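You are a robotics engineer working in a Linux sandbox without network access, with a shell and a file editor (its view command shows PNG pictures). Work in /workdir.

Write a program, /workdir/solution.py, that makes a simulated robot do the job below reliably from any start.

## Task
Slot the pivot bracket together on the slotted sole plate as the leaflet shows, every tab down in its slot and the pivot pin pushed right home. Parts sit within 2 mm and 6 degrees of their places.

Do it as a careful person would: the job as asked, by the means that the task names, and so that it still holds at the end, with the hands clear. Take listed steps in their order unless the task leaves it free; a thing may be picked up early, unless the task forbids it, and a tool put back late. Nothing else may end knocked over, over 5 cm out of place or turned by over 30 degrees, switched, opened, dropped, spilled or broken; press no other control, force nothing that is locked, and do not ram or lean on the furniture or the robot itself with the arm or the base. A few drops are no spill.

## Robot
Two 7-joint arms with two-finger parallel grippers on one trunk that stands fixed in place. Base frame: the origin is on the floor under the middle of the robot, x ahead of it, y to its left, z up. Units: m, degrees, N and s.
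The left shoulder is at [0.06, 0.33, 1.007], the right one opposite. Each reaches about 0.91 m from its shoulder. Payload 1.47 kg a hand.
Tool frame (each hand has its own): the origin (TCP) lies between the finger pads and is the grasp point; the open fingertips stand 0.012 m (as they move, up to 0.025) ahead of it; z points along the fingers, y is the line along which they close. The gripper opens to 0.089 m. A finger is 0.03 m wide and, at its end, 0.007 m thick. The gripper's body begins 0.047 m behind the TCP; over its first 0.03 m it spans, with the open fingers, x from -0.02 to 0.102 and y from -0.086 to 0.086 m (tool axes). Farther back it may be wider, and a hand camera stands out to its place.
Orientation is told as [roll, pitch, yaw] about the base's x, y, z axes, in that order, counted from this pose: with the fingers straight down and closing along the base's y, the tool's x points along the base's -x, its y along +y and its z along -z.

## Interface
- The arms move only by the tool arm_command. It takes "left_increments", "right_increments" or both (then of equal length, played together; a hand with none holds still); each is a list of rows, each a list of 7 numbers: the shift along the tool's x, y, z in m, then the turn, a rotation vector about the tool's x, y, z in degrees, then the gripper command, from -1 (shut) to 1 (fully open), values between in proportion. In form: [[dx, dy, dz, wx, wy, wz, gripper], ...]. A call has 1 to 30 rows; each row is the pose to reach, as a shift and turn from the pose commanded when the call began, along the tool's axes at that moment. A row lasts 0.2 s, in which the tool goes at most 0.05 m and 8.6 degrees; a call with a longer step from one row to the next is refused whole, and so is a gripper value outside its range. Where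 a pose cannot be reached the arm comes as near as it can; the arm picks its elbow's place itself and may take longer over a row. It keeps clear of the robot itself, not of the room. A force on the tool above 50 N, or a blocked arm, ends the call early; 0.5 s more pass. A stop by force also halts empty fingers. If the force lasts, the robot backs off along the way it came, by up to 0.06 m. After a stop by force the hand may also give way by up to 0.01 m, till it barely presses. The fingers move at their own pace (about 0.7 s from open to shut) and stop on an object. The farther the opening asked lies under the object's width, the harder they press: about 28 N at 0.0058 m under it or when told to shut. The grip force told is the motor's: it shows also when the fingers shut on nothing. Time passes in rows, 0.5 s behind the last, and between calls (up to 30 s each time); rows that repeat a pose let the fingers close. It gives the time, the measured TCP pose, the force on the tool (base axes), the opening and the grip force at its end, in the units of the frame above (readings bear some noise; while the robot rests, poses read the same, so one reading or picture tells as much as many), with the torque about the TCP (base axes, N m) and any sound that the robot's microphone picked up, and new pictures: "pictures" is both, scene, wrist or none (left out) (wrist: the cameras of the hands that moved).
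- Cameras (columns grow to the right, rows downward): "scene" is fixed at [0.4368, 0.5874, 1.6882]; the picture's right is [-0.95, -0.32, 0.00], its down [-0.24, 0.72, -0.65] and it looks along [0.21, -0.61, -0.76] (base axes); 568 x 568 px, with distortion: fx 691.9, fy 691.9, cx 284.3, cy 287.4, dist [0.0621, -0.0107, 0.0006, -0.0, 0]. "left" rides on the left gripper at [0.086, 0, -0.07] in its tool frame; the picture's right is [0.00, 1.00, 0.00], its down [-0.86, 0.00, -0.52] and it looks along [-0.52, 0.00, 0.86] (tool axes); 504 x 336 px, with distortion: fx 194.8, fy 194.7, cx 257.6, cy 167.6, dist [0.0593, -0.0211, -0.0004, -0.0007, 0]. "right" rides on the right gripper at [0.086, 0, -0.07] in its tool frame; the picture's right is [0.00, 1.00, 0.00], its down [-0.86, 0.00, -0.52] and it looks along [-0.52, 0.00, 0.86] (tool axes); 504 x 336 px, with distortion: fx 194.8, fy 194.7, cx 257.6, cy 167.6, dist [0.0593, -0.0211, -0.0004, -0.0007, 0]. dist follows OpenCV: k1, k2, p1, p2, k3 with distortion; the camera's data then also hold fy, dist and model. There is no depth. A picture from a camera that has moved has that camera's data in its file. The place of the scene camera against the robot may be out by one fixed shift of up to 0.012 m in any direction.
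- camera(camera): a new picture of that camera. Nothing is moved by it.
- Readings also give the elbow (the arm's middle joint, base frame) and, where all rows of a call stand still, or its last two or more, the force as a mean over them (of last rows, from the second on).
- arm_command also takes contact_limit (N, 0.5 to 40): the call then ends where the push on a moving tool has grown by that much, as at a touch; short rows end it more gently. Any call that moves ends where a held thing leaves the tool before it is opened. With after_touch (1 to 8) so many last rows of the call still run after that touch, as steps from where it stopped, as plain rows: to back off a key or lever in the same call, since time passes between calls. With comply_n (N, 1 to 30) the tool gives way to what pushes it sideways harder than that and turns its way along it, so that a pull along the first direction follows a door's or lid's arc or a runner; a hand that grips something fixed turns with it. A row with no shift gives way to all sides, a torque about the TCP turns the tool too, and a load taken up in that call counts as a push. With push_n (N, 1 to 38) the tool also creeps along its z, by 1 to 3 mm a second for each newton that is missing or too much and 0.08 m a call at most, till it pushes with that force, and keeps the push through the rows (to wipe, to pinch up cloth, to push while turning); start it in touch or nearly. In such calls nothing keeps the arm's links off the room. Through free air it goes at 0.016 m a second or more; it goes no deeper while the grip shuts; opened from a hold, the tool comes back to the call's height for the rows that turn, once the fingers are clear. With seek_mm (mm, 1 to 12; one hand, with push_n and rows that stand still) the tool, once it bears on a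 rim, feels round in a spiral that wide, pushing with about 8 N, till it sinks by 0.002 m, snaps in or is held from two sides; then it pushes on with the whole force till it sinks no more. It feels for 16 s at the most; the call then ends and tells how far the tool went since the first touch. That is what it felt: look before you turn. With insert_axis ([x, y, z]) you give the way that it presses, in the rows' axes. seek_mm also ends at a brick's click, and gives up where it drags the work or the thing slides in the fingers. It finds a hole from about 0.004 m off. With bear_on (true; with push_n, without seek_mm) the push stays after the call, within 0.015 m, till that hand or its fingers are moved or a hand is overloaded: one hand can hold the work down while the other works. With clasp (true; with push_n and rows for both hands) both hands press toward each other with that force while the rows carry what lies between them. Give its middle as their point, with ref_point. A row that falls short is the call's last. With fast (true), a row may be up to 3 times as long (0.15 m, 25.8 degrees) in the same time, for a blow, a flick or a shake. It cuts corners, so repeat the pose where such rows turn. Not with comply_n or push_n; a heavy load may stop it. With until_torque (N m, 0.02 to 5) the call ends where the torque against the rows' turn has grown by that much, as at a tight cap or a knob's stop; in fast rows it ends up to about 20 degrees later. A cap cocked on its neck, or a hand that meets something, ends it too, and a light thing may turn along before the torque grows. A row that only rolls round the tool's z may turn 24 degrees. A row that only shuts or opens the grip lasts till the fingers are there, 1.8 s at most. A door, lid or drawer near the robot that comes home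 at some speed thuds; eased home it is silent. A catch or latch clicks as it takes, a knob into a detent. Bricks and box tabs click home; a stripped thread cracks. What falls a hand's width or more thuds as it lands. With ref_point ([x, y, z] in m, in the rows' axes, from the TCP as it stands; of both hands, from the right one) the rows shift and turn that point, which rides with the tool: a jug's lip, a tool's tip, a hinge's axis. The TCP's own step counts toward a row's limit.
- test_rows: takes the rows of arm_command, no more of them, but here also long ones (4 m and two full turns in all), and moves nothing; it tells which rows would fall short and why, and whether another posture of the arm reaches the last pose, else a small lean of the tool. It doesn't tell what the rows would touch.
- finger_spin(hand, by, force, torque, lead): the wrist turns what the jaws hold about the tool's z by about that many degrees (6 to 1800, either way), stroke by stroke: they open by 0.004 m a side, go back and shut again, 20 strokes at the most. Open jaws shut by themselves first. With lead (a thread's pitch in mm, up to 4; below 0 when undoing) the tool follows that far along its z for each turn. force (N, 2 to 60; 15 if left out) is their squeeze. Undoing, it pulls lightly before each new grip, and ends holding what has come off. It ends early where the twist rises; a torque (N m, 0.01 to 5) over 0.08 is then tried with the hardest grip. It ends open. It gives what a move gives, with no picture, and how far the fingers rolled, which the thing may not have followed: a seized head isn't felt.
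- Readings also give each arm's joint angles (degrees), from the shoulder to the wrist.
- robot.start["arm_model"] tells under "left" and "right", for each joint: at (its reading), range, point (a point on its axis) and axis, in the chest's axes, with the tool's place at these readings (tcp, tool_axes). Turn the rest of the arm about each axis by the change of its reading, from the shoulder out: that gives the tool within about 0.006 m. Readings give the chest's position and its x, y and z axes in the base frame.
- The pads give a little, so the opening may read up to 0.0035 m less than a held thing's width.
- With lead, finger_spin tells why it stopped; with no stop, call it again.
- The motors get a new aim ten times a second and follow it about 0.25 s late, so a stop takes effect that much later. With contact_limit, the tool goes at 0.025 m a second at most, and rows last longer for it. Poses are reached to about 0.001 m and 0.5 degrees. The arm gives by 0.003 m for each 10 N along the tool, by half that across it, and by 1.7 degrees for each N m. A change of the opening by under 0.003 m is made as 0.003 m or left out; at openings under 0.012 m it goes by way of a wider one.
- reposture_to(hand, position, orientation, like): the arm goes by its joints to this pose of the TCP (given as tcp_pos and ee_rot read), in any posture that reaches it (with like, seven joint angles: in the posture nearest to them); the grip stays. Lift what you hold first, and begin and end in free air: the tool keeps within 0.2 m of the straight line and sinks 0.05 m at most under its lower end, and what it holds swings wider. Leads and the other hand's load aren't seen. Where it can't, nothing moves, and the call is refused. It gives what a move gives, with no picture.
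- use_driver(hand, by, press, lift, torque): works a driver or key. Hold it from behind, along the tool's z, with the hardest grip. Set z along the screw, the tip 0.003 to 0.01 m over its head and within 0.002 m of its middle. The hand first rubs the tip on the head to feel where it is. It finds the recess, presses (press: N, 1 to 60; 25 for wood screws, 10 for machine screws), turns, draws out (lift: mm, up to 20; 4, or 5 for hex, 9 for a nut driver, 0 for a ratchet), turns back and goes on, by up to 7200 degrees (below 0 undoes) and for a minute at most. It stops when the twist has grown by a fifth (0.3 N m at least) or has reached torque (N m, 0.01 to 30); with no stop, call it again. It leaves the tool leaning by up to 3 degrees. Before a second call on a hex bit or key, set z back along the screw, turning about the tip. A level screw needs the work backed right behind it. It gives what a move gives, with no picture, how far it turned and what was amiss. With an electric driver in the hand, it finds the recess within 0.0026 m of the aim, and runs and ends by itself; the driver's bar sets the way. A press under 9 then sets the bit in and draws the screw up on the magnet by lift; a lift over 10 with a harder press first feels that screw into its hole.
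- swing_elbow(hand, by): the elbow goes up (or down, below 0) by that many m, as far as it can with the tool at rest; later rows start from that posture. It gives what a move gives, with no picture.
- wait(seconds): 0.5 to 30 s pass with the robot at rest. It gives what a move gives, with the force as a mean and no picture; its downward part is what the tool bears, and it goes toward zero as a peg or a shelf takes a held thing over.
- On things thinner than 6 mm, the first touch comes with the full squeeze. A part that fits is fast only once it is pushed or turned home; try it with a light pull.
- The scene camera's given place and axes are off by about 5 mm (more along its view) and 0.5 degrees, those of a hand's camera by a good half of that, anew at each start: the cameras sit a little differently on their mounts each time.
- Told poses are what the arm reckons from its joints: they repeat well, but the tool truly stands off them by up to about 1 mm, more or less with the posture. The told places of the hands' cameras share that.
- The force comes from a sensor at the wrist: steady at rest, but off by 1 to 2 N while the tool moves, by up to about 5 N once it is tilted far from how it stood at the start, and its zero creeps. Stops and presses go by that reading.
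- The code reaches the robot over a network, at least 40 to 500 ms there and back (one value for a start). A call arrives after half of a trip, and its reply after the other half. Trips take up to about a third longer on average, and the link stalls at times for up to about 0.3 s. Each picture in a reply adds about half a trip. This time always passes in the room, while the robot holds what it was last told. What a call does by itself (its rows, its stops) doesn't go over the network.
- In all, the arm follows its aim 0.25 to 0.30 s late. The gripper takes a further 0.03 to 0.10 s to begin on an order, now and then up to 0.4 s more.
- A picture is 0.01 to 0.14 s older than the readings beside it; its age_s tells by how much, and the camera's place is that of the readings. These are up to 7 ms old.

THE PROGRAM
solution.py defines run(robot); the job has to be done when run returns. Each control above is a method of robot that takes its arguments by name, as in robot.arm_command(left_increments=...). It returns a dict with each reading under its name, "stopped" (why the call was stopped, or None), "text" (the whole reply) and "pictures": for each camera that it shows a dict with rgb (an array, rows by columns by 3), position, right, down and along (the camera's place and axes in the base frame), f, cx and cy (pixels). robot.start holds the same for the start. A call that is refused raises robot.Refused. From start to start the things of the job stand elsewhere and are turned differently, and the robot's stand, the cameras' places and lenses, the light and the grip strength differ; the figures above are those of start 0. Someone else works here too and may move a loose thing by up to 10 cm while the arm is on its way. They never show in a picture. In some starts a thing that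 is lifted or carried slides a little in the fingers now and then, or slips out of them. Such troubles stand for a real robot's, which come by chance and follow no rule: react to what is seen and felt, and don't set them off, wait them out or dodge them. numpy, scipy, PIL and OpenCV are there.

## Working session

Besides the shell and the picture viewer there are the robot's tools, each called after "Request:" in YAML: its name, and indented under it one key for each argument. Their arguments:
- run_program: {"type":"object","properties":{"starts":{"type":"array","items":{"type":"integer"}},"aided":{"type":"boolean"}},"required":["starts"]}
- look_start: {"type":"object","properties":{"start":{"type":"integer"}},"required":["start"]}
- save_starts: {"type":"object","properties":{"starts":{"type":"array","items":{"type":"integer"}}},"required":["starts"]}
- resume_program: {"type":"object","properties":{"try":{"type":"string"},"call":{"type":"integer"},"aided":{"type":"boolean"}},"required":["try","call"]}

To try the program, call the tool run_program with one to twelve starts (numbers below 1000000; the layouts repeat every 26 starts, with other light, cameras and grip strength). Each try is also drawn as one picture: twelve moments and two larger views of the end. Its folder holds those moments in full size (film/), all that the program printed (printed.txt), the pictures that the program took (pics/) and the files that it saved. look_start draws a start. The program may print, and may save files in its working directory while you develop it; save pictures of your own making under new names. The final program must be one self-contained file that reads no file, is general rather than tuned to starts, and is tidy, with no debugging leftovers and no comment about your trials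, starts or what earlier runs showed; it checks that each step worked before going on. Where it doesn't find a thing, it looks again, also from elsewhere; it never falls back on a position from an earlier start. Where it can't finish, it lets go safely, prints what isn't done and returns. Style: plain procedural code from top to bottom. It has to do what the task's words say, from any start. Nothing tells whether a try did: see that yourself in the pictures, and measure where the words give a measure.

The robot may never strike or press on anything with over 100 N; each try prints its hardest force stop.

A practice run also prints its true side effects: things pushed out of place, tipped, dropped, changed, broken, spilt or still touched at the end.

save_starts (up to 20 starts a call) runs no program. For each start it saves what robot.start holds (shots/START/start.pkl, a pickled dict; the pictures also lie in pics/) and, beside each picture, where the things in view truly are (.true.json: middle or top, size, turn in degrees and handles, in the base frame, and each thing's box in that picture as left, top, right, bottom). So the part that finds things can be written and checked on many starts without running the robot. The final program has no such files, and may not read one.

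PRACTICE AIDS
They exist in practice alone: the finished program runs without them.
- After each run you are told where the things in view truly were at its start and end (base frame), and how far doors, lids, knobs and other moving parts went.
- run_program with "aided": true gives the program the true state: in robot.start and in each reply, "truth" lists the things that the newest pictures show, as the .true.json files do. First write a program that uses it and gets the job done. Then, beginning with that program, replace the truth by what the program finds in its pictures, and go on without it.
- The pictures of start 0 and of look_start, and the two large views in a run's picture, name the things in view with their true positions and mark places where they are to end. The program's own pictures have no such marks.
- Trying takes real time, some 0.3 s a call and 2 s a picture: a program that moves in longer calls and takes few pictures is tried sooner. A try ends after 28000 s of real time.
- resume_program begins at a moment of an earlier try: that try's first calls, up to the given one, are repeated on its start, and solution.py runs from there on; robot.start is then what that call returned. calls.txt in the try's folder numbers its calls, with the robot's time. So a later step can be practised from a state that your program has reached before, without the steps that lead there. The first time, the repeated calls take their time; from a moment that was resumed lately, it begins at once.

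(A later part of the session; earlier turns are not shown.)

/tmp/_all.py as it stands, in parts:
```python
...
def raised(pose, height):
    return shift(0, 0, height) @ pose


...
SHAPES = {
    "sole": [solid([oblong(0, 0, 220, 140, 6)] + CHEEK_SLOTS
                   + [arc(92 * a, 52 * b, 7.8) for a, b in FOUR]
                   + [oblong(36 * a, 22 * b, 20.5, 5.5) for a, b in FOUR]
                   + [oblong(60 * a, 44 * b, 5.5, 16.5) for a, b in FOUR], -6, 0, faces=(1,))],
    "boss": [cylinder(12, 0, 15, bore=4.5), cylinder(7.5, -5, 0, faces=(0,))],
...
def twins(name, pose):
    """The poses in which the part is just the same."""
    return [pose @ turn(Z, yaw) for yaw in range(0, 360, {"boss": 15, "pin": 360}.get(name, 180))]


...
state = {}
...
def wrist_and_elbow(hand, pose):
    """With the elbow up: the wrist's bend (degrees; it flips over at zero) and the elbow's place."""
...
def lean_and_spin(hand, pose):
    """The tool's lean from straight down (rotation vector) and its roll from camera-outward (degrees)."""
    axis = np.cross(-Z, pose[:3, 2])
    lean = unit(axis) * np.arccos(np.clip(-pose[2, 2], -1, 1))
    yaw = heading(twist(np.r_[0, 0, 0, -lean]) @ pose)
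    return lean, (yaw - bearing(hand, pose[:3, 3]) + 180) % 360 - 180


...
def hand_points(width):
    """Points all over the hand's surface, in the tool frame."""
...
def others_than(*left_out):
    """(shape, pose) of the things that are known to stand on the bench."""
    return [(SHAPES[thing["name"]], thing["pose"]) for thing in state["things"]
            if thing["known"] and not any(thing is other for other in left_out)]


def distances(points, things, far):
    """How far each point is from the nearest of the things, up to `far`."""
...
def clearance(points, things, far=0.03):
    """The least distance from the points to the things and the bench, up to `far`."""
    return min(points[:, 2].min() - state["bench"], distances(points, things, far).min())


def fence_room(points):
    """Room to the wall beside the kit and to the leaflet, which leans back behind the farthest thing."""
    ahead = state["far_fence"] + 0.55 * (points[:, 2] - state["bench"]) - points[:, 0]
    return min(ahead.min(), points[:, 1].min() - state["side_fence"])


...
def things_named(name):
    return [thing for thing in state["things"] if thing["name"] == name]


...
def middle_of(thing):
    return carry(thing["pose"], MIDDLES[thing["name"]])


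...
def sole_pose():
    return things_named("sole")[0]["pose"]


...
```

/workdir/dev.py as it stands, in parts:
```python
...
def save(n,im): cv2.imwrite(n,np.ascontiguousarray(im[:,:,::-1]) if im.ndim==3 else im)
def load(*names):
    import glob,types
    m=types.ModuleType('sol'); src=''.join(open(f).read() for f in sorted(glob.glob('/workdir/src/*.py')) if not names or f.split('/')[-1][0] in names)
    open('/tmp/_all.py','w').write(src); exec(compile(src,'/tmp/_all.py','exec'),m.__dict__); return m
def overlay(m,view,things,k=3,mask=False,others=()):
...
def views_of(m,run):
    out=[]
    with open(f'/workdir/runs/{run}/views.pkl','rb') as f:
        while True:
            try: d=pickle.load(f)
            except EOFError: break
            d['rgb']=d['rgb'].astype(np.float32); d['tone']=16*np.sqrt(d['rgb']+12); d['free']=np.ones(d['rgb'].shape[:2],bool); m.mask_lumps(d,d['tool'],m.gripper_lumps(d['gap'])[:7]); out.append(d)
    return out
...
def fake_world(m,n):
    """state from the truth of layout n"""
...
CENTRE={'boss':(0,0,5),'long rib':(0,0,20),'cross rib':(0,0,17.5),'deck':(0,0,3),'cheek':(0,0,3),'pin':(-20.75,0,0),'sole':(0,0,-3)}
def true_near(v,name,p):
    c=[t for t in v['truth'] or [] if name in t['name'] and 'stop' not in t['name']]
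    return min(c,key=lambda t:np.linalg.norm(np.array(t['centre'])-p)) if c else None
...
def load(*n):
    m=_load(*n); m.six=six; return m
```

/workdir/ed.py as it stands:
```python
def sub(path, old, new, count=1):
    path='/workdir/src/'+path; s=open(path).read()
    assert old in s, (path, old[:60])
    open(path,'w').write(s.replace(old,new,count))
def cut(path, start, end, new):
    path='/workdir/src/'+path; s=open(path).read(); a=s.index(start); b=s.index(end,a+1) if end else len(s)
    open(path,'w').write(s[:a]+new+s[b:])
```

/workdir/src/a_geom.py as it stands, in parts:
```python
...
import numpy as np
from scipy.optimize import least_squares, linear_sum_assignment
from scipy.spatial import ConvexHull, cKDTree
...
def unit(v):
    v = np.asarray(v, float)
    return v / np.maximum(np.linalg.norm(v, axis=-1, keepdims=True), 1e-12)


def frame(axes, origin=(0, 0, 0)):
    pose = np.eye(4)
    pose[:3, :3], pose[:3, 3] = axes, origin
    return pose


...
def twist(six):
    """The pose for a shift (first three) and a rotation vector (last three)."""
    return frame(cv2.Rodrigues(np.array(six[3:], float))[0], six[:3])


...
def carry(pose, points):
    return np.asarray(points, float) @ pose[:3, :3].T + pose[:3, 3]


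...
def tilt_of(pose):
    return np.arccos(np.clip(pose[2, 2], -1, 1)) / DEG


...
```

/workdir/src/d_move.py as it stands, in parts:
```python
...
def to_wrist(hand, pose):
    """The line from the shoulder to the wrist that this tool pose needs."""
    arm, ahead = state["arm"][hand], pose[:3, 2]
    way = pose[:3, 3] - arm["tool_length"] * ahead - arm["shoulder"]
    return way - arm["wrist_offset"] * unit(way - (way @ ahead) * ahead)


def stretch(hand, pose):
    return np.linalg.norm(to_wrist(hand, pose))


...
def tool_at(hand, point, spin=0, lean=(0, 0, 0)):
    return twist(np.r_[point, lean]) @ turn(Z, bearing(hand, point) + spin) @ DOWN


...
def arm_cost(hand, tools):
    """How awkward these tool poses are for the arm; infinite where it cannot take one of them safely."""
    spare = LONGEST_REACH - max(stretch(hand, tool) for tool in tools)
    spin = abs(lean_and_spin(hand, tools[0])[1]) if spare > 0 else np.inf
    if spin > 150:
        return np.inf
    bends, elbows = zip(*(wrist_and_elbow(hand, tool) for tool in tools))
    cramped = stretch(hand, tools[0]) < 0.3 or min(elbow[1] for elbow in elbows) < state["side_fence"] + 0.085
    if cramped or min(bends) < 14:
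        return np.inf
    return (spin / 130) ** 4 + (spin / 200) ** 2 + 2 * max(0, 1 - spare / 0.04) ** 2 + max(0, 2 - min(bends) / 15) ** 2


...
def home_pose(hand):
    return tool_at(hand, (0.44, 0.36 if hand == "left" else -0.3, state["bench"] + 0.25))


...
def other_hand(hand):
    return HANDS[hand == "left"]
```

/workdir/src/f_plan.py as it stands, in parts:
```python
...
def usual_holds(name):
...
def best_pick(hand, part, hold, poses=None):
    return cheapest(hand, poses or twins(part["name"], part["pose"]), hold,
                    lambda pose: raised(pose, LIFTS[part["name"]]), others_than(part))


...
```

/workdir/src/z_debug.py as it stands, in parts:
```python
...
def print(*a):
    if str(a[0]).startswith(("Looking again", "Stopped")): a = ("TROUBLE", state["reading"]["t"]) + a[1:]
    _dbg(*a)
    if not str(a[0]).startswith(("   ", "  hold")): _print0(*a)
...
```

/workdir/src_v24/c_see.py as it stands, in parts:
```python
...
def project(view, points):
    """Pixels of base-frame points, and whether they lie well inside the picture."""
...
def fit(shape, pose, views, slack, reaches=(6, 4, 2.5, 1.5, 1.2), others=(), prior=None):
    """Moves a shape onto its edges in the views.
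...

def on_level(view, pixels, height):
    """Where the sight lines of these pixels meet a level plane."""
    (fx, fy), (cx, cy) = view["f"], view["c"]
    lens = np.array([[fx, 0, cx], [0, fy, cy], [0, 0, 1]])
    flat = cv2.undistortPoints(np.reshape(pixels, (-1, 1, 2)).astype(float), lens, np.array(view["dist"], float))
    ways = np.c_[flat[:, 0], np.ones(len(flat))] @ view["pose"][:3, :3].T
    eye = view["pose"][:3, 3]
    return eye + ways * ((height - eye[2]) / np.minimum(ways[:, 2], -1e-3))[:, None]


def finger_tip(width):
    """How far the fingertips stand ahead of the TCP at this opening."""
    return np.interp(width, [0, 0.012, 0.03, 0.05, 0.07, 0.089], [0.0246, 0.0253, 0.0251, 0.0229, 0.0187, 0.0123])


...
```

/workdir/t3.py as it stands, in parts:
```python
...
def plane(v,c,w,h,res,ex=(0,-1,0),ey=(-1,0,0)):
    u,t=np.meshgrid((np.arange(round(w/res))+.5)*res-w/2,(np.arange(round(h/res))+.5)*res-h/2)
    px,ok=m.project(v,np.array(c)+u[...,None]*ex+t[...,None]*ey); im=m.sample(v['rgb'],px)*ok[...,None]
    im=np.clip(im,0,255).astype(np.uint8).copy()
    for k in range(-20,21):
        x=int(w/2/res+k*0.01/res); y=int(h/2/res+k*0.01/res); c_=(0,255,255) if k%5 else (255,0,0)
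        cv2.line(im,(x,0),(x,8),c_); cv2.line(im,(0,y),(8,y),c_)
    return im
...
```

```bash
cd /workdir; grep -B5 "TROUBLE.*out of reach" runs/031_start16/log.txt | head -14 | cut -c1-200;  grep -B4 "TROUBLE.*out of reach" runs/031_start18/log.txt | cut -c1-200; grep -h "DROP\|==\|  hold\|   in \|seat fit" runs/031_start18/log.txt | cut -c1-170 | head -40
```

```text
       492.2 r n4 [ 0.677 -0.129  0.949] e[-0.3 -0.4 -0.6] a0.1 F[-0.2, 0.3, 0.0] T[-0.03, -0.05, 0.0] w88.8 q7 -74 el-0.28 s0.587 q6 69 pred 66 -0.28  
   VIEWS deck 53
       501.3 l n30 [ 0.596 -0.107  0.877] e[-0.9 -0.1 -0.3] a0.5 F[0.6, -0.1, 0.1] T[0.02, 0.06, 0.03] w88.4 q7 -69 el0.18 s0.561 q6 54 pred 36 0.16  
       502.6 l n4 [ 0.616 -0.168  0.863] e[-7.6 20.6  3.8] a5.7 F[0.5, -0.1, -0.2] T[0.02, 0.05, 0.02] w88.4 q7 -78 el0.15 s0.613 q6 58 pred 39 0.12  
         >> left hand out of reach, approached as far as the arm can row 3 (row 3: the arm would meet the other arm; short by 0.022 m and 5.0 degrees)
TROUBLE 502.6 a move was cut short (out of reach)
--
       505.9 l n2 [ 0.607 -0.143  0.949] e[-0.6 -0.2 -0.8] a0.0 F[0.4, -0.1, -0.6] T[0.03, 0.02, 0.02] w88.4 q7 -84 el0.16 s0.602 q6 65 pred 44 0.14  
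   VIEWS deck 53
       515.3 l n30 [ 0.596 -0.107  0.877] e[ 2.6  1.4 -0.1] a0.4 F[0.5, 0.1, 0.0] T[-0.02, 0.06, 0.0] w88.4 q7 -69 el0.18 s0.561 q6 54 pred 36 0.16  
       516.5 l n4 [ 0.616 -0.168  0.863] e[-7.6 17.8  4.9] a5.1 F[0.5, 0.1, -0.1] T[-0.01, 0.06, 0.01] w88.4 q7 -79 el0.15 s0.613 q6 58 pred 39 0.12  
         >> left hand out of reach, approached as far as the arm can row 3 (row 3: the arm would meet the other arm; short by 0.021 m and 5.0 degrees)
TROUBLE 516.5 a move was cut short (out of reach)
--
   VIEWS pin 71
       805.5 l n30 [ 0.523 -0.137  0.888] e[ 0.2  0.9 -2. ] a0.4 F[0.4, 0.6, 0.1] T[-0.08, 0.04, -0.05] w88.7 q7 -55 el0.20 s0.516 q6 46 pred 30 0.17  
       806.9 l n7 [ 0.545 -0.273  0.86 ] e[-16.7 103.4  21.7] a24.0 F[0.7, 0.5, 0.0] T[-0.06, 0.09, -0.04] w88.7 q7 -60 el0.17 s0.625 q6 48 pred 37 0.09  
         >> left hand out of reach, approached as far as the arm can row 2 (row 2: the arm would meet the other arm; short by 0.013 m and 3.0 degrees)
TROUBLE 806.9 a move was cut short (out of reach)
   == boss left [0.559 0.162 0.745] lean 5 w 0.024 cost 0.7 to [0.649 0.076 0.746]
   in boss left 0 [ 0.49  0.08  0.09 -0.    0.3   0.32]
   seat fit boss 0.79 80 [-0.24  0.27  0.41 -0.65  1.13 -0.  ] [np.float64(0.47)]
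   == boss left [ 0.583 -0.071  0.745] lean 15 w 0.024 cost 1.5 to [0.753 0.075 0.746]
   in boss left 0 [ 0.39  0.84  0.62  0.1  -0.2  -0.23]
   seat fit boss 0.83 70 [ 0.16  0.38 -1.    0.03  0.61 -0.  ] [np.float64(0.73), np.float64(0.72)]
   == boss right [ 0.814 -0.166  0.745] lean 20 w 0.024 cost 1.7 to [ 0.75  -0.11   0.746]
   in boss right 0 [ 0.45 -0.21  0.12 -0.   -0.2  -0.09]
   seat fit boss 0.8 84 [-0.17 -0.48  0.69  0.67  1.15  0.  ] [np.float64(0.65), np.float64(0.81), np.float64(0.44)]
   == boss right [ 0.817 -0.33   0.745] lean 10 w 0.024 cost 4.1 to [ 0.646 -0.107  0.746]
   in boss right 0 [ 0.12  0.26 -0.3  -0.2  -0.    0.04]
   seat fit boss 0.82 68 [ 0.13  0.11 -0.48  0.37  0.22 -0.  ] [None, np.float64(0.86), np.float64(0.9), None]
   == long rib left [0.76  0.194 0.751] lean 15 w 0.005 cost 2.5 to [ 0.677 -0.016  0.746]
   DROP long rib [0.679 0.09  0.775] None
   == long rib left [0.71  0.194 0.751] lean 10 w 0.005 cost 1.5 to [ 0.677 -0.016  0.746]
   DROP long rib [0.696 0.106 0.774] None
   == cross rib left [0.66  0.194 0.751] lean 5 w 0.005 cost 0.9 to [0.7   0.044 0.746]
   DROP cross rib [0.673 0.146 0.776] thud
   == cross rib left [0.61  0.194 0.751] lean 5 w 0.005 cost 0.9 to [0.7   0.044 0.746]
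   DROP cross rib [0.647 0.135 0.777] None
   == deck right [ 0.67  -0.291  0.762] lean 15 w 0.06 cost 1.8 to [ 0.699 -0.016  0.786]
   DROP deck [ 0.677 -0.08   0.793] None
   == cheek right [ 0.765 -0.247  0.796] lean 15 w 0.005 cost 3.0 to [0.7   0.004 0.792]
   DROP cheek [ 0.723 -0.154  0.824] None
   == cheek right [ 0.765 -0.333  0.796] lean 10 w 0.005 cost 3.2 to [ 0.699 -0.036  0.792]
   DROP cheek [ 0.708 -0.106  0.824] None
   == pin right [ 0.584 -0.313  0.764] lean 10 w 0.024 cost 1.7 to [ 0.699 -0.039  0.822]
   DROP pin [ 0.612 -0.284  0.79 ] None
```

View /workdir/runs/031_start18/film.png

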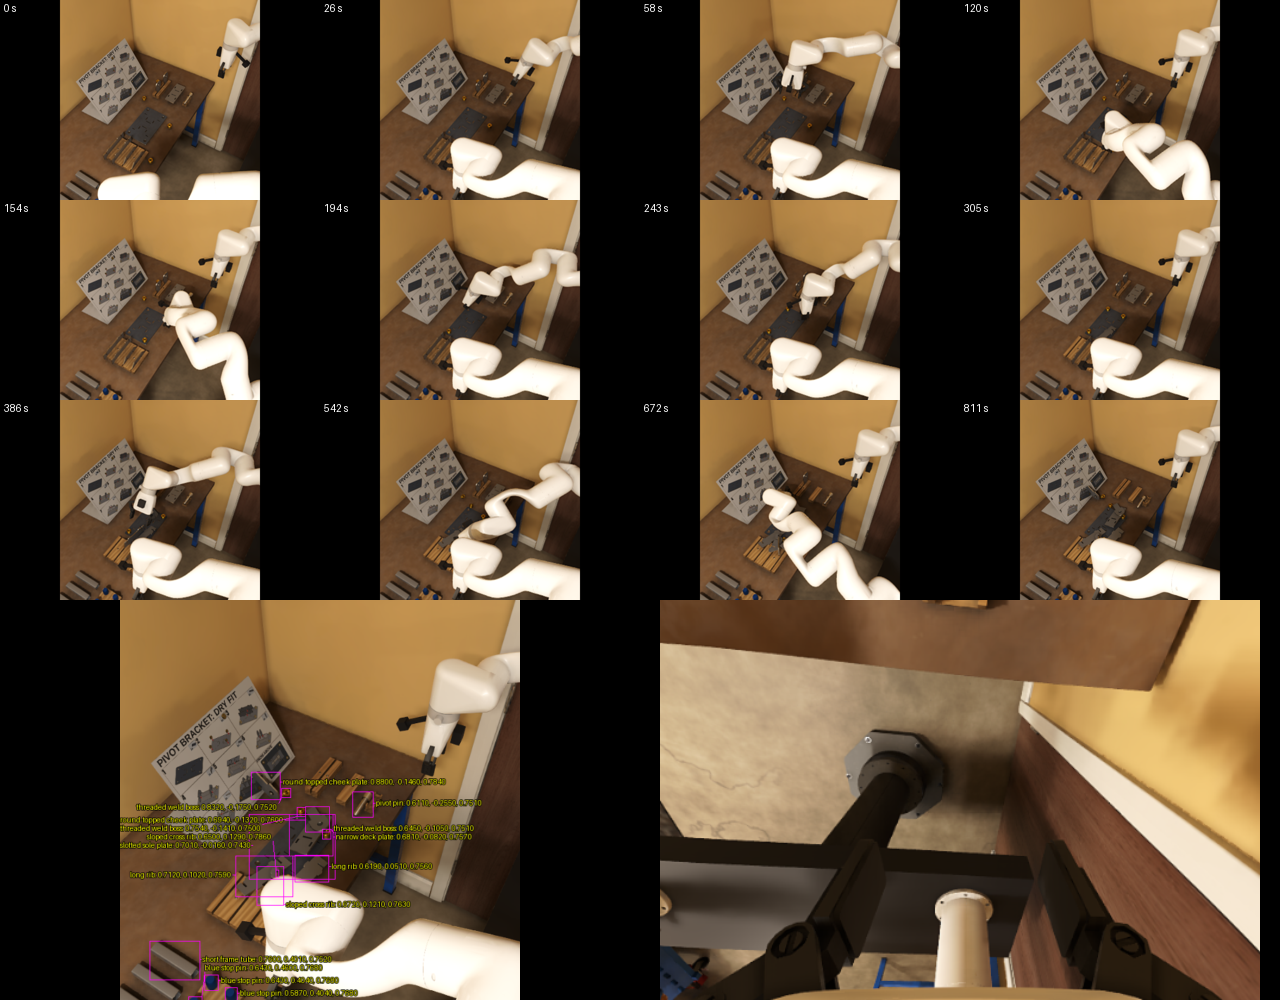

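```bash
cd /workdir; grep -h "VIEWS" runs/031_start1[68]/log.txt | tr '\n' ';'; cat > q.py <<'EOF'
from dev import *
m=load(*"abcdefghy")
V=views_of(m,'031_start16'); W=views_of(m,'031_start18')
import re
def sets(run):
    L=[(l.split()[1:-1],int(l.split()[-1])) for l in open(f'runs/{run}/log.txt') if 'VIEWS' in l]
    return [(' '.join(n),k) for n,k in L]
a=sets('031_start16'); b=sets('031_start18')
rows=[np.hstack([V[a[0][1]+i]['rgb'] for i in (0,2,4)]),np.hstack([W[b[0][1]+i]['rgb'] for i in (0,2,4)]),np.hstack([W[b[5][1]+i]['rgb'] for i in (0,2,4)])]
save('v/a.png',np.vstack(rows).astype(np.uint8))
print(V[a[0][1]]['truth'][1])
EOF
python3 q.py
```

```text
   VIEWS long rib 29;   VIEWS long rib 35;   VIEWS cross rib 41;   VIEWS cross rib 47;   VIEWS deck 53;   VIEWS deck 53;   VIEWS deck 53;   VIEWS deck 53;   VIEWS long rib 29;   VIEWS long rib 35;   VIEWS cross rib 41;   VIEWS cross rib 47;   VIEWS deck 53;   VIEWS cheek 59;   VIEWS cheek 65;   VIEWS pin 71;{'name': 'long rib', 'centre': [0.703, 0.116, 0.78], 'size': [0.16, 0.005, 0.05], 'yaw': -91.0, 'tilt': 10, 'foot_top_z': [0.741, 0.818]}
```

View /workdir/v/a.png

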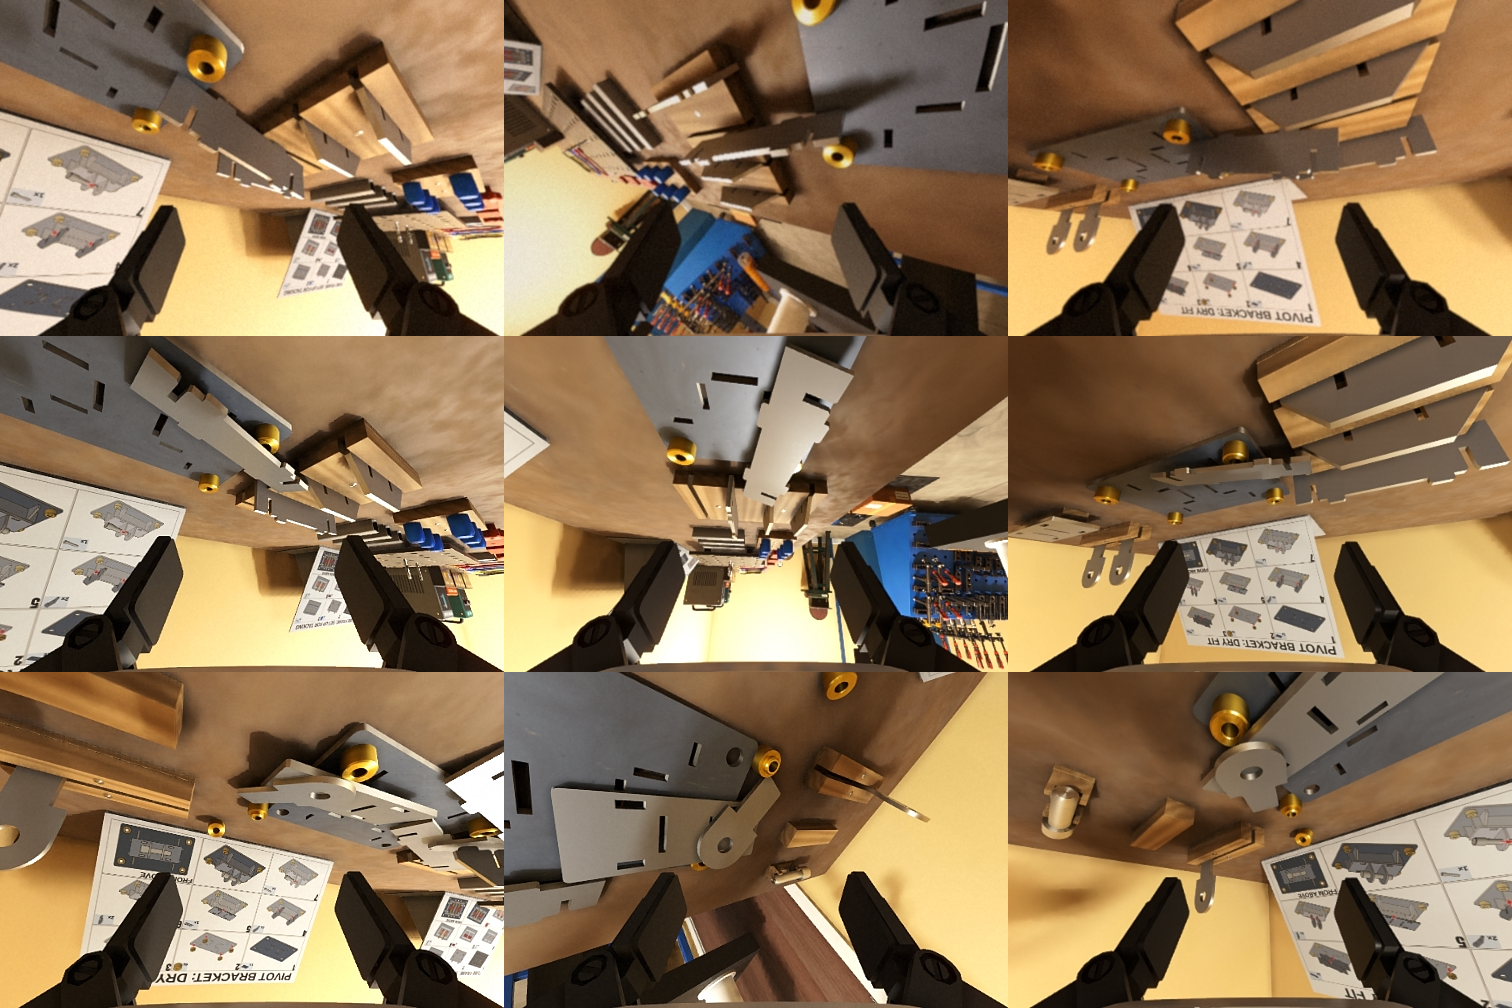

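```bash
cd /workdir; python3 - <<'EOF'
from ed import *
cut('c_see.py','def on_level(view','def finger_tip','''def sight_lines(view, pixels):
    (fx, fy), (cx, cy) = view["f"], view["c"]
    lens = np.array([[fx, 0, cx], [0, fy, cy], [0, 0, 1]])
    flat = cv2.undistortPoints(np.reshape(pixels, (-1, 1, 2)).astype(float), lens, np.array(view["dist"], float))
    return unit(np.c_[flat[:, 0], np.ones(len(flat))] @ view["pose"][:3, :3].T)


def on_level(view, pixels, height):
    """Where the sight lines of these pixels meet a level plane."""
    ways, eye = sight_lines(view, pixels), view["pose"][:3, 3]
    return eye + ways * ((height - eye[2]) / np.minimum(ways[:, 2], -1e-3))[:, None]


def edge_planes(view):
    """The picture's edge pixels as sight lines and normals of the planes through eye and edge.

    Also, for each pixel of the picture, which of them is nearest and how well it lies on that one.
    """
    smooth = cv2.GaussianBlur(view["tone"], (0, 0), 0.8)
    gx, gy = cv2.Sobel(smooth, cv2.CV_32F, 1, 0), cv2.Sobel(smooth, cv2.CV_32F, 0, 1)
    edges = (cv2.Canny(gx.astype(np.int16), gy.astype(np.int16), 14, 30, L2gradient=True) > 0) & view["free"]
    doubled = cv2.GaussianBlur(np.dstack([(gx * gx - gy * gy).sum(2), 2 * (gx * gy).sum(2)]), (0, 0), 0.8)[edges]
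    angles, pixels = np.arctan2(doubled[:, 1], doubled[:, 0]) / 2, np.argwhere(edges)[:, ::-1]
    rays = sight_lines(view, pixels)
    planes = unit(np.cross(rays, sight_lines(view, pixels + np.c_[-np.sin(angles), np.cos(angles)])))
    gap, nearest = distance_transform_edt(~edges, return_indices=True)
    return dict(rays=rays, planes=planes, nearest=(np.cumsum(edges).reshape(edges.shape) - 1)[tuple(nearest)],
                closeness=np.exp(-(gap / 1.5) ** 2))


def edge_cloud(views, low, high):
    """Points in a box that lie on an edge in several views, and the directions of these edges."""
    edges, points, tangents = [edge_planes(view) for view in views], [], []
    for view, own in zip(views, edges):
        eye = view["pose"][:3, 3]
        samples = eye + own["rays"][::2, None] * np.arange(0.07, 0.42, 0.0012)[:, None]
        ray, step = np.nonzero(((samples > low) & (samples < high)).all(2))
        samples, weights, planes = samples[ray, step], [], []
        for other, theirs in zip(views, edges):
            if other is not view:
                pixels, inside = project(other, samples)
                cols, rows = np.round(pixels * inside[:, None]).astype(int).T
                weights.append(theirs["closeness"][rows, cols] * inside)
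                planes.append(theirs["nearest"][rows, cols])
        keep = np.sum(weights, 0) > 2
        planes = np.array([theirs["planes"][nearest[keep]] for theirs, nearest in zip((e for e in edges if e is not own), planes)])
        ways = unit(np.cross(own["planes"][::2][ray[keep]], planes))
        support = (np.array(weights)[:, keep] * np.exp(-(np.einsum("kni,jni->kjn", ways, planes) / 0.13) ** 2)).sum(1)
        order = np.argsort(-support.max(0))
        best = order[np.unique(ray[keep][order], return_index=True)[1]]
        best = best[support.max(0)[best] > 2.2]
        points.append(samples[keep][best])
        tangents.append(ways[support.argmax(0)[best], best])
    return np.vstack(points), np.vstack(tangents)


def axes_along(ways, rolls):
    """Rotations that take x to these directions, rolled about them by these angles."""
    side = unit(np.cross(ways, [0.31, 0.53, 0.79]))
    side = side * np.cos(rolls)[:, None] + np.cross(ways, side) * np.sin(rolls)[:, None]
    return np.stack([ways, side, np.cross(ways, side)], 2)


def cloud_poses(shape, points, tangents, floor, count=14):
    """Poses that lay a shape's edges along those of the cloud, by random trials that are then refined."""
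    chance, cell, corner = np.random.default_rng(0), 0.002, points.min(0) - 0.012
    index = np.full(((points.max(0) + 0.012 - corner) / cell).astype(int) + 1, -1)
    index[tuple(((points - corner) / cell).astype(int).T)] = np.arange(len(points))
    gap, nearest = distance_transform_edt(index < 0, cell, return_indices=True)
    way_there = tangents[index[tuple(nearest)]]
    body, ways = np.vstack([b["points"] for b in shape]), np.vstack([b["tangents"] for b in shape])

    def merit(axes, origins, some, tolerance):
        placed = body[some] @ axes.transpose(0, 2, 1) + origins[:, None]
        cells = tuple(np.clip(((placed - corner) / cell).astype(int), 0, np.array(gap.shape) - 1).transpose(2, 0, 1))
        along = ((ways[some] @ axes.transpose(0, 2, 1)) * way_there[cells]).sum(2)
        return (np.exp(-(gap[cells] / tolerance) ** 2) * along ** 4).mean(1) * (placed[..., 2].min(1) > floor - tolerance)

    trials = []
    for _ in range(12):
        there, here = chance.integers(len(points), size=20000), chance.integers(len(body), size=20000)
        axes = (axes_along(tangents[there] * chance.choice([-1, 1], (20000, 1)), chance.uniform(0, 2 * np.pi, 20000))
                @ axes_along(ways[here], np.zeros(20000)).transpose(0, 2, 1))
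        origins = points[there] - np.einsum("nij,nj->ni", axes, body[here])
        best = np.argsort(-merit(axes, origins, chance.choice(len(body), 40, False), 0.006))[:25]
        trials += [frame(axes[k], origins[k]) for k in best]
    poses, some = np.array(trials), chance.choice(len(body), min(len(body), 120), False)
    for size in (1, 1, 0.7, 0.7, 0.5, 0.5, 0.3, 0.3):
        steps = np.array([np.eye(4)] + [twist(step) for step in chance.normal(0, size, (40, 6)) * ([0.003] * 3 + [0.06] * 3)])
        tried = (poses[:, None] @ steps).reshape(-1, 4, 4)
        merits = merit(tried[:, :3, :3], tried[:, :3, 3], some, 0.002 + 0.003 * size).reshape(len(poses), -1)
        poses = tried.reshape(len(poses), -1, 4, 4)[np.arange(len(poses)), merits.argmax(1)]
    distinct = []
    for pose in poses[np.argsort(-merits.max(1))]:
        if len(distinct) < count and all(cKDTree(carry(other, body)).query(carry(pose, body))[0].max() > 0.005 for other in distinct):
            distinct.append(pose)
    return distinct


''')
sub('a_geom.py','from scipy.optimize','from scipy.ndimage import distance_transform_edt\nfrom scipy.optimize')
EOF
cat > t9.py <<'EOF'
from dev import *
import time,sys
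m=load(*"abcdefghy")
def sets(run):
    L=[(' '.join(l.split()[1:-1]),int(l.split()[-1])) for l in open(f'runs/{run}/log.txt') if 'VIEWS' in l]
    return sorted(set(L),key=lambda e:e[1])
def world(v):
    m.state.update(things=[dict(t) for t in v['things']],bench=v['bench'],held={})
if __name__=='__main__':
  ims=[]
  for run in sys.argv[1:]:
    V=views_of(m,run); extra=[]
    for name,k in sets(run):
        views=V[k:k+5]
        if len(views)<5: continue
        world(views[0]); m.state['things']+=extra
        part=[t for t in m.state['things'] if not t['known']][0]; c=m.middle_of(part); b=m.state['bench']
        t0=time.time(); P,T=m.edge_cloud(views,np.r_[c[:2]-.14,b-.004],np.r_[c[:2]+.14,b+.11]); n0=len(P); t1=time.time()
        others=m.others_than(); keep=(P[:,2]>b+.0025)&(m.distances(P,others,.003)>=.0025); P,T=P[keep],T[keep]
        poses=m.cloud_poses(m.SHAPES[name],P,T,b); t2=time.time()
        F=[m.fit(m.SHAPES[name],p,views,(6,6,6,10,10,10),(5,3,2,1.5,1.2),others) for p in poses]; t3=time.time()
        o=np.argsort([-f['match'] for f in F]); f=F[o[0]]
        ce=m.carry(f['pose'],np.array(CENTRE[name])*1e-3); tr=[true_near(v,name,ce) for v in views]; tr=[t for t in tr if t][0]
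        print(run,name,n0,len(P),'%.1f %.1f %.1f'%(t1-t0,t2-t1,t3-t2),'rank',o[0],[round(float(F[i]['match']),2) for i in o[:5]],f['count'],'err',(np.array(tr['centre'])-ce)*1e3,'tilt %.0f/%s'%(m.tilt_of(f['pose']),tr.get('tilt')),'moved',(ce-c)*1e3)
        extra.append(dict(name=name,pose=f['pose'],seat=None,known=True))
        v=min(views,key=lambda v:m.unit(ce-v['pose'][:3,3])[2]); im=overlay(m,v,[(m.SHAPES[name],f['pose'])],k=2,others=others)
        for u,w in m.project(v,P)[0]: cv2.circle(im,(int(u*2),int(w*2)),0,(255,0,0),-1)
        u,w=(m.project(v,ce)[0]*2).astype(int); u=np.clip(u,250,758); w=np.clip(w,200,472); ims.append(im[w-200:w+200,u-250:u+250])
  while len(ims)%4: ims.append(ims[0]*0)
  save('v/a.png',np.vstack([np.hstack(ims[i:i+4]) for i in range(0,len(ims),4)]))
EOF
python3 t9.py 031_start16 031_start18
```

```text
031_start16 long rib 5614 2934 1.2 3.6 1.6 rank 0 [0.6, 0.6, 0.53, 0.51, 0.49] 1444 err [ 0.31 -0.31  1.09] tilt 10/10 moved [ -0.54 -11.34 -15.03]
031_start16 long rib 4926 3449 1.2 4.0 1.6 rank 12 [0.53, 0.51, 0.49, 0.49, 0.48] 1024 err [ 0.54 -1.26  0.73] tilt 5/5 moved [ -0.81   2.66 -17.66]
031_start16 cross rib 7149 4278 1.2 3.8 1.4 rank 1 [0.63, 0.53, 0.53, 0.43, 0.35] 752 err [ 0.46 -0.49  0.89] tilt 99/100 moved [ 25.78   6.41 -31.24]
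031_start16 cross rib 4860 3431 1.1 4.0 1.5 rank 1 [0.59, 0.59, 0.53, 0.47, 0.4] 821 err [-0.3   0.53  1.09] tilt 12/12 moved [  9.47  -3.64 -13.13]
031_start18 long rib 7091 4327 1.2 3.9 1.7 rank 0 [0.73, 0.72, 0.54, 0.53, 0.52] 1403 err [ 0.1   0.25 -0.07] tilt 75/75 moved [-15.62 -28.75 -32.45]
031_start18 long rib 7392 4106 1.2 3.8 1.7 rank 0 [0.77, 0.77, 0.67, 0.63, 0.61] 1413 err [-0.15  0.45 -0.02] tilt 10/10 moved [  3.45  -5.93 -13.19]
031_start18 cross rib 8824 4959 1.2 3.8 1.5 rank 1 [0.6, 0.55, 0.4, 0.39, 0.36] 758 err [-0.25 -0.62 -1.88] tilt 90/90 moved [ -1.21 -24.72 -29.24]
031_start18 cross rib 7288 4875 1.3 3.9 1.5 rank 0 [0.68, 0.59, 0.57, 0.5, 0.47] 873 err [-0.89  0.68  0.46] tilt 4/4 moved [ 3.79 -6.39 -9.77]
031_start18 deck 4742 3634 1.1 3.8 2.0 rank 0 [0.74, 0.73, 0.72, 0.65, 0.57] 1701 err [ 0.11  0.11 -0.02] tilt 15/16 moved [  3.82  -3.03 -38.51]
031_start18 cheek 5112 2739 1.2 3.7 1.5 rank 1 [0.75, 0.75, 0.75, 0.69, 0.58] 923 err [0.24 0.02 0.09] tilt 78/78 moved [-28.85  21.   -69.62]
031_start18 cheek 4523 2211 1.1 4.1 1.4 rank 6 [0.36, 0.36, 0.34, 0.3, 0.3] 528 err [  22.75 -165.63    8.95] tilt 98/78 moved [-36.86 139.78 -78.96]
```

View /workdir/v/a.png

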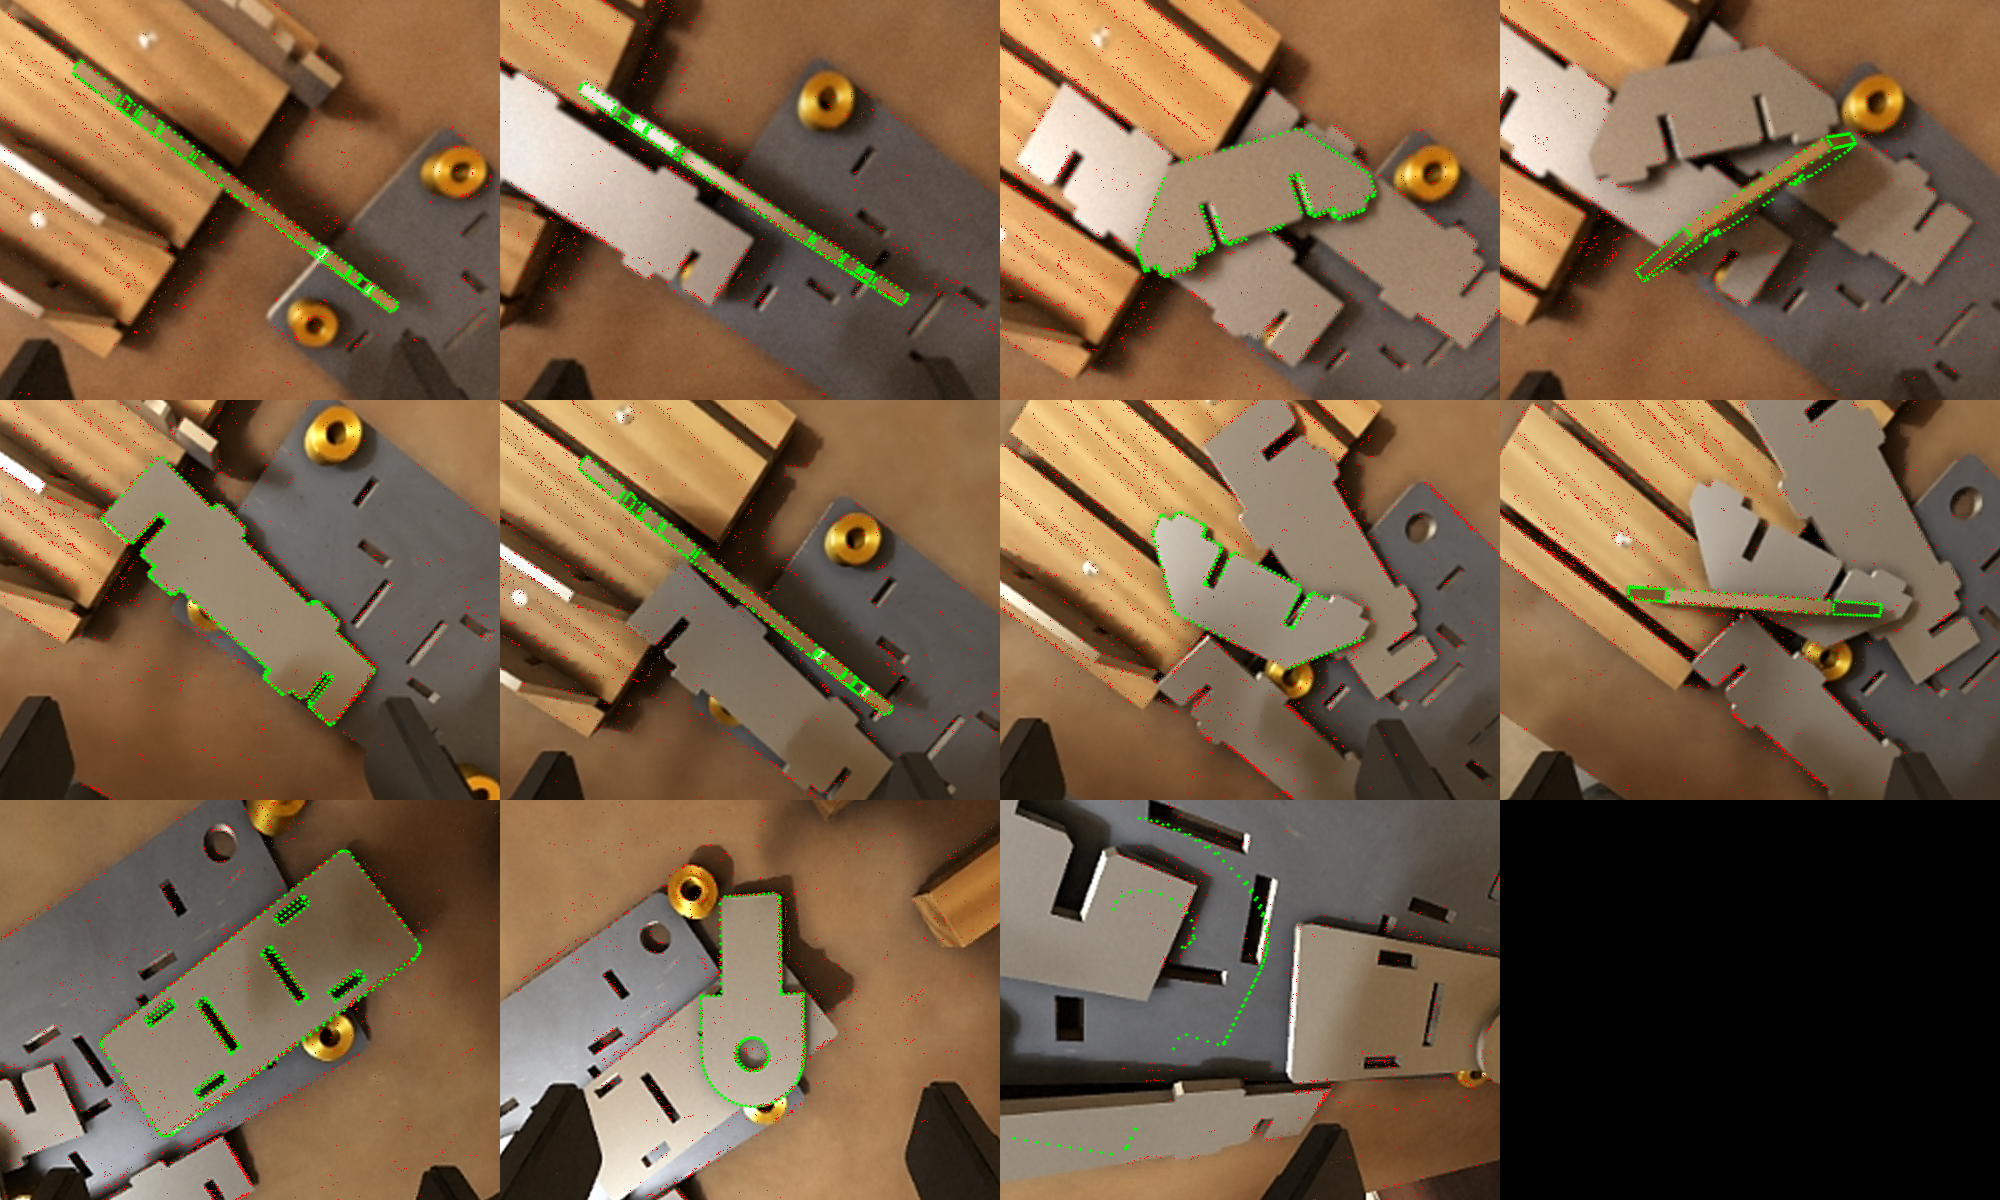

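```bash
cd /workdir; python3 - <<'EOF'
from ed import *
sub('d_move.py','''    cramped = stretch(hand, tools[0]) < 0.3 or min(elbow[1] for elbow in elbows) < state["side_fence"] + 0.085
    if cramped or min(bends) < 14:
        return np.inf
''','''    wrist = state["arm"][hand]["shoulder"] + to_wrist(hand, tools[0])
    crowded = min(np.linalg.norm(point[:2] - HOMES[other_hand(hand)]) for point in (wrist, tools[0][:3, 3])) < 0.25
    cramped = stretch(hand, tools[0]) < 0.3 or min(elbow[1] for elbow in elbows) < state["side_fence"] + 0.085
    if crowded or cramped or min(bends) < 14:
        return np.inf
''')
sub('d_move.py','''    return tool_at(hand, (0.44, 0.36 if hand == "left" else -0.3, state["bench"] + 0.25))''','''    return tool_at(hand, (*HOMES[hand], state["bench"] + 0.25))''')
sub('d_move.py','''DOWN = ''','''HOMES = {"left": (0.44, 0.36), "right": (0.44, -0.3)}
DOWN = ''')
EOF
cat > q.py <<'EOF'
from dev import *
m=load(*"abcdefghy")
for n in range(26):
    o=fake_world(m,n); S=m.state
    for b in m.things_named('boss'):
        res=[]
        for h in m.usual_holds('boss'):
            for hand in m.HANDS:
                c,p=m.best_pick(hand,b,h)
                if c<np.inf: res.append((round(c+h['cost'],1),hand[0],round(180-m.tilt_of(h['tool']))))
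            if res and min(res)[0]<3: break
        if not res or min(res)[0]>=4: print(n,'o %.2f'%o,b['pose'][:2,3].round(3).tolist(),'fence %.2f %.2f'%(S['far_fence'],S['side_fence']),'sole',m.sole_pose()[:2,3],sorted(res)[:4])
EOF
time python3 q.py
```

```text
2 o 0.05 [0.803, -0.2] fence 0.83 -0.43 sole [0.7  0.02] []
10 o -0.10 [0.877, 0.073] fence 0.90 -0.58 sole [ 0.71 -0.14] [(np.float64(4.6), 'l', 40)]
17 o 0.00 [0.861, 0.002] fence 0.89 -0.48 sole [ 0.71 -0.06] []
19 o 0.00 [0.729, -0.279] fence 0.85 -0.48 sole [ 0.7  -0.04] []
21 o 0.00 [0.839, -0.216] fence 0.86 -0.48 sole [ 0.65 -0.06] []
25 o 0.00 [0.859, 0.018] fence 0.88 -0.48 sole [ 0.73 -0.07] [(np.float64(4.6), 'l', 40), (np.float64(5.7), 'l', 45)]
real	0m6.650s
user	0m6.651s
sys	0m0.064s
```

```bash
cd /workdir; cat > q.py <<'EOF'
from dev import *
m=load(*"abcdefghy")
for n,xy in ((17,(.861,.002)),(21,(.839,-.216)),(2,(.803,-.2)),(19,(.729,-.279))):
    o=fake_world(m,n); S=m.state
    b=min(m.things_named('boss'),key=lambda b:np.linalg.norm(b['pose'][:2,3]-xy)); th=m.others_than(b)
    print('layout',n)
    for h in list(m.usual_holds('boss'))[::2]:
        for hand in m.HANDS:
            R=[]
            for p in m.twins('boss',b['pose']):
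                T=p@h['tool']; st=m.stretch(hand,m.raised(T,.012))
                if st>m.LONGEST_REACH: continue
                pts=m.carry(T,m.hand_points(.036))
                R.append('%d:b%d f%d c%.0f'%(m.lean_and_spin(hand,T)[1],m.wrist_and_elbow(hand,T)[0],m.fence_room(pts)*1e3,min(m.clearance(pts+u*m.Z,th) for u in (0,.015,.03,.05))*1e3))
            if R: print(' ',hand[0],round(180-m.tilt_of(h['tool'])),' | '.join(R[:9]))
EOF
python3 q.py; python3 - <<'EOF'
import cv2,numpy as np
ims=[cv2.imread(f'/workdir/shots/{n}/pics/000_scene.png') for n in (17,21,2,19)]
cv2.imwrite('/workdir/v/a.png',np.hstack([cv2.resize(i[60:460,0:420],None,fx=1.1,fy=1.1) for i in ims]))
EOF
```

```text
layout 17
  l 50 22:b9 f26 c8 | -23:b9 f13 c8 | -7:b2 f16 c8 | 7:b2 f20 c8
  r 50 -22:b10 f26 c8 | -7:b3 f20 c8 | 7:b3 f16 c8 | 22:b10 f13 c8
layout 21
  r 20 -8:b41 f17 c0 | 6:b41 f11 c0 | 21:b44 f7 c0 | -23:b45 f11 c0
  r 30 -8:b20 f19 c0 | 6:b20 f14 c0 | 21:b24 f9 c0 | 36:b31 f7 c0 | 52:b43 f7 c0 | -38:b32 f9 c0 | -23:b24 f14 c0
  r 40 -8:b2 f22 c0 | 6:b2 f16 c0 | 21:b6 f12 c0 | 37:b16 f10 c0 | 52:b28 f9 c0 | -53:b30 f10 c0 | -38:b17 f12 c0 | -23:b7 f16 c0
  r 50 -8:b-14 f26 c0 | 6:b-14 f20 c0 | 22:b-8 f16 c0 | 37:b2 f13 c0 | 52:b17 f9 c0 | -54:b19 f13 c0 | -38:b4 f16 c0 | -23:b-7 f20 c0
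layout 2
  r 10 -9:b56 f3 c0 | 5:b55 f3 c0 | 20:b57 f5 c0 | -25:b58 f3 c0
  r 20 -9:b33 f17 c0 | 5:b33 f11 c0 | 20:b35 f7 c0 | 35:b40 f5 c0 | 50:b47 f4 c0 | -55:b50 f5 c0 | -40:b42 f7 c0 | -25:b36 f11 c0
  r 30 -10:b14 f19 c0 | 5:b14 f14 c0 | 20:b17 f9 c0 | 35:b24 f7 c0 | 50:b33 f7 c0 | 65:b45 f5 c0 | -55:b37 f7 c0 | -40:b26 f9 c0 | -25:b19 f14 c0
  r 40 -10:b-2 f22 c0 | 5:b-3 f16 c0 | 20:b0 f12 c0 | 35:b9 f10 c0 | 50:b21 f9 c0 | 65:b35 f5 c0 | -70:b40 f9 c0 | -55:b25 f10 c0 | -40:b13 f12 c0
  r 50 -10:b-19 f26 c0 | 5:b-20 f20 c0 | 20:b-14 f16 c0 | 35:b-3 f13 c0 | 50:b10 f-6 c0 | 65:b26 f-24 c0 | -70:b32 f9 c0 | -55:b15 f13 c0 | -40:b0 f16 c0
layout 19
  r 0 -4:b57 f75 c0 | 10:b57 f76 c0 | 25:b57 f82 c0 | 40:b57 f95 c0 | 55:b57 f98 c0 | 70:b57 f96 c0 | 85:b57 f97 c0 | 100:b57 f98 c0 | 115:b57 f98 c0
  r 10 -4:b38 f101 c0 | 10:b38 f101 c0 | 25:b39 f103 c0 | 40:b42 f100 c0 | 55:b45 f100 c0 | 70:b50 f100 c0 | 85:b55 f99 c0 | 100:b60 f95 c0 | 115:b65 f97 c0
  r 20 -4:b20 f115 c0 | 10:b20 f109 c0 | 25:b23 f105 c0 | 40:b28 f85 c0 | 55:b35 f70 c0 | 71:b43 f60 c0 | 86:b52 f55 c0 | 101:b61 f60 c0 | 116:b70 f70 c0
  r 30 -4:b2 f117 c0 | 10:b3 f112 c0 | 25:b7 f85 c0 | 41:b15 f52 c0 | 56:b25 f30 c0 | 71:b36 f16 c0 | 86:b48 f10 c0 | 101:b59 f16 c0 | -94:b54 f94 c0
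  r 40 -4:b-14 f120 c0 | 10:b-13 f107 c0 | 26:b-7 f64 c0 | 41:b3 f23 c0 | 56:b16 f-5 c0 | 71:b30 f-21 c0 | 86:b43 f-29 c0 | -95:b50 f90 c0 | -80:b38 f103 c0
  r 50 -4:b-32 f124 c1 | 10:b-30 f97 c0 | 26:b-21 f45 c0 | 41:b-7 f0 c0 | 56:b8 f-35 c0 | 71:b24 f-53 c0 | 86:b38 f-62 c0 | -80:b33 f103 c0 | -65:b17 f107 c0
```

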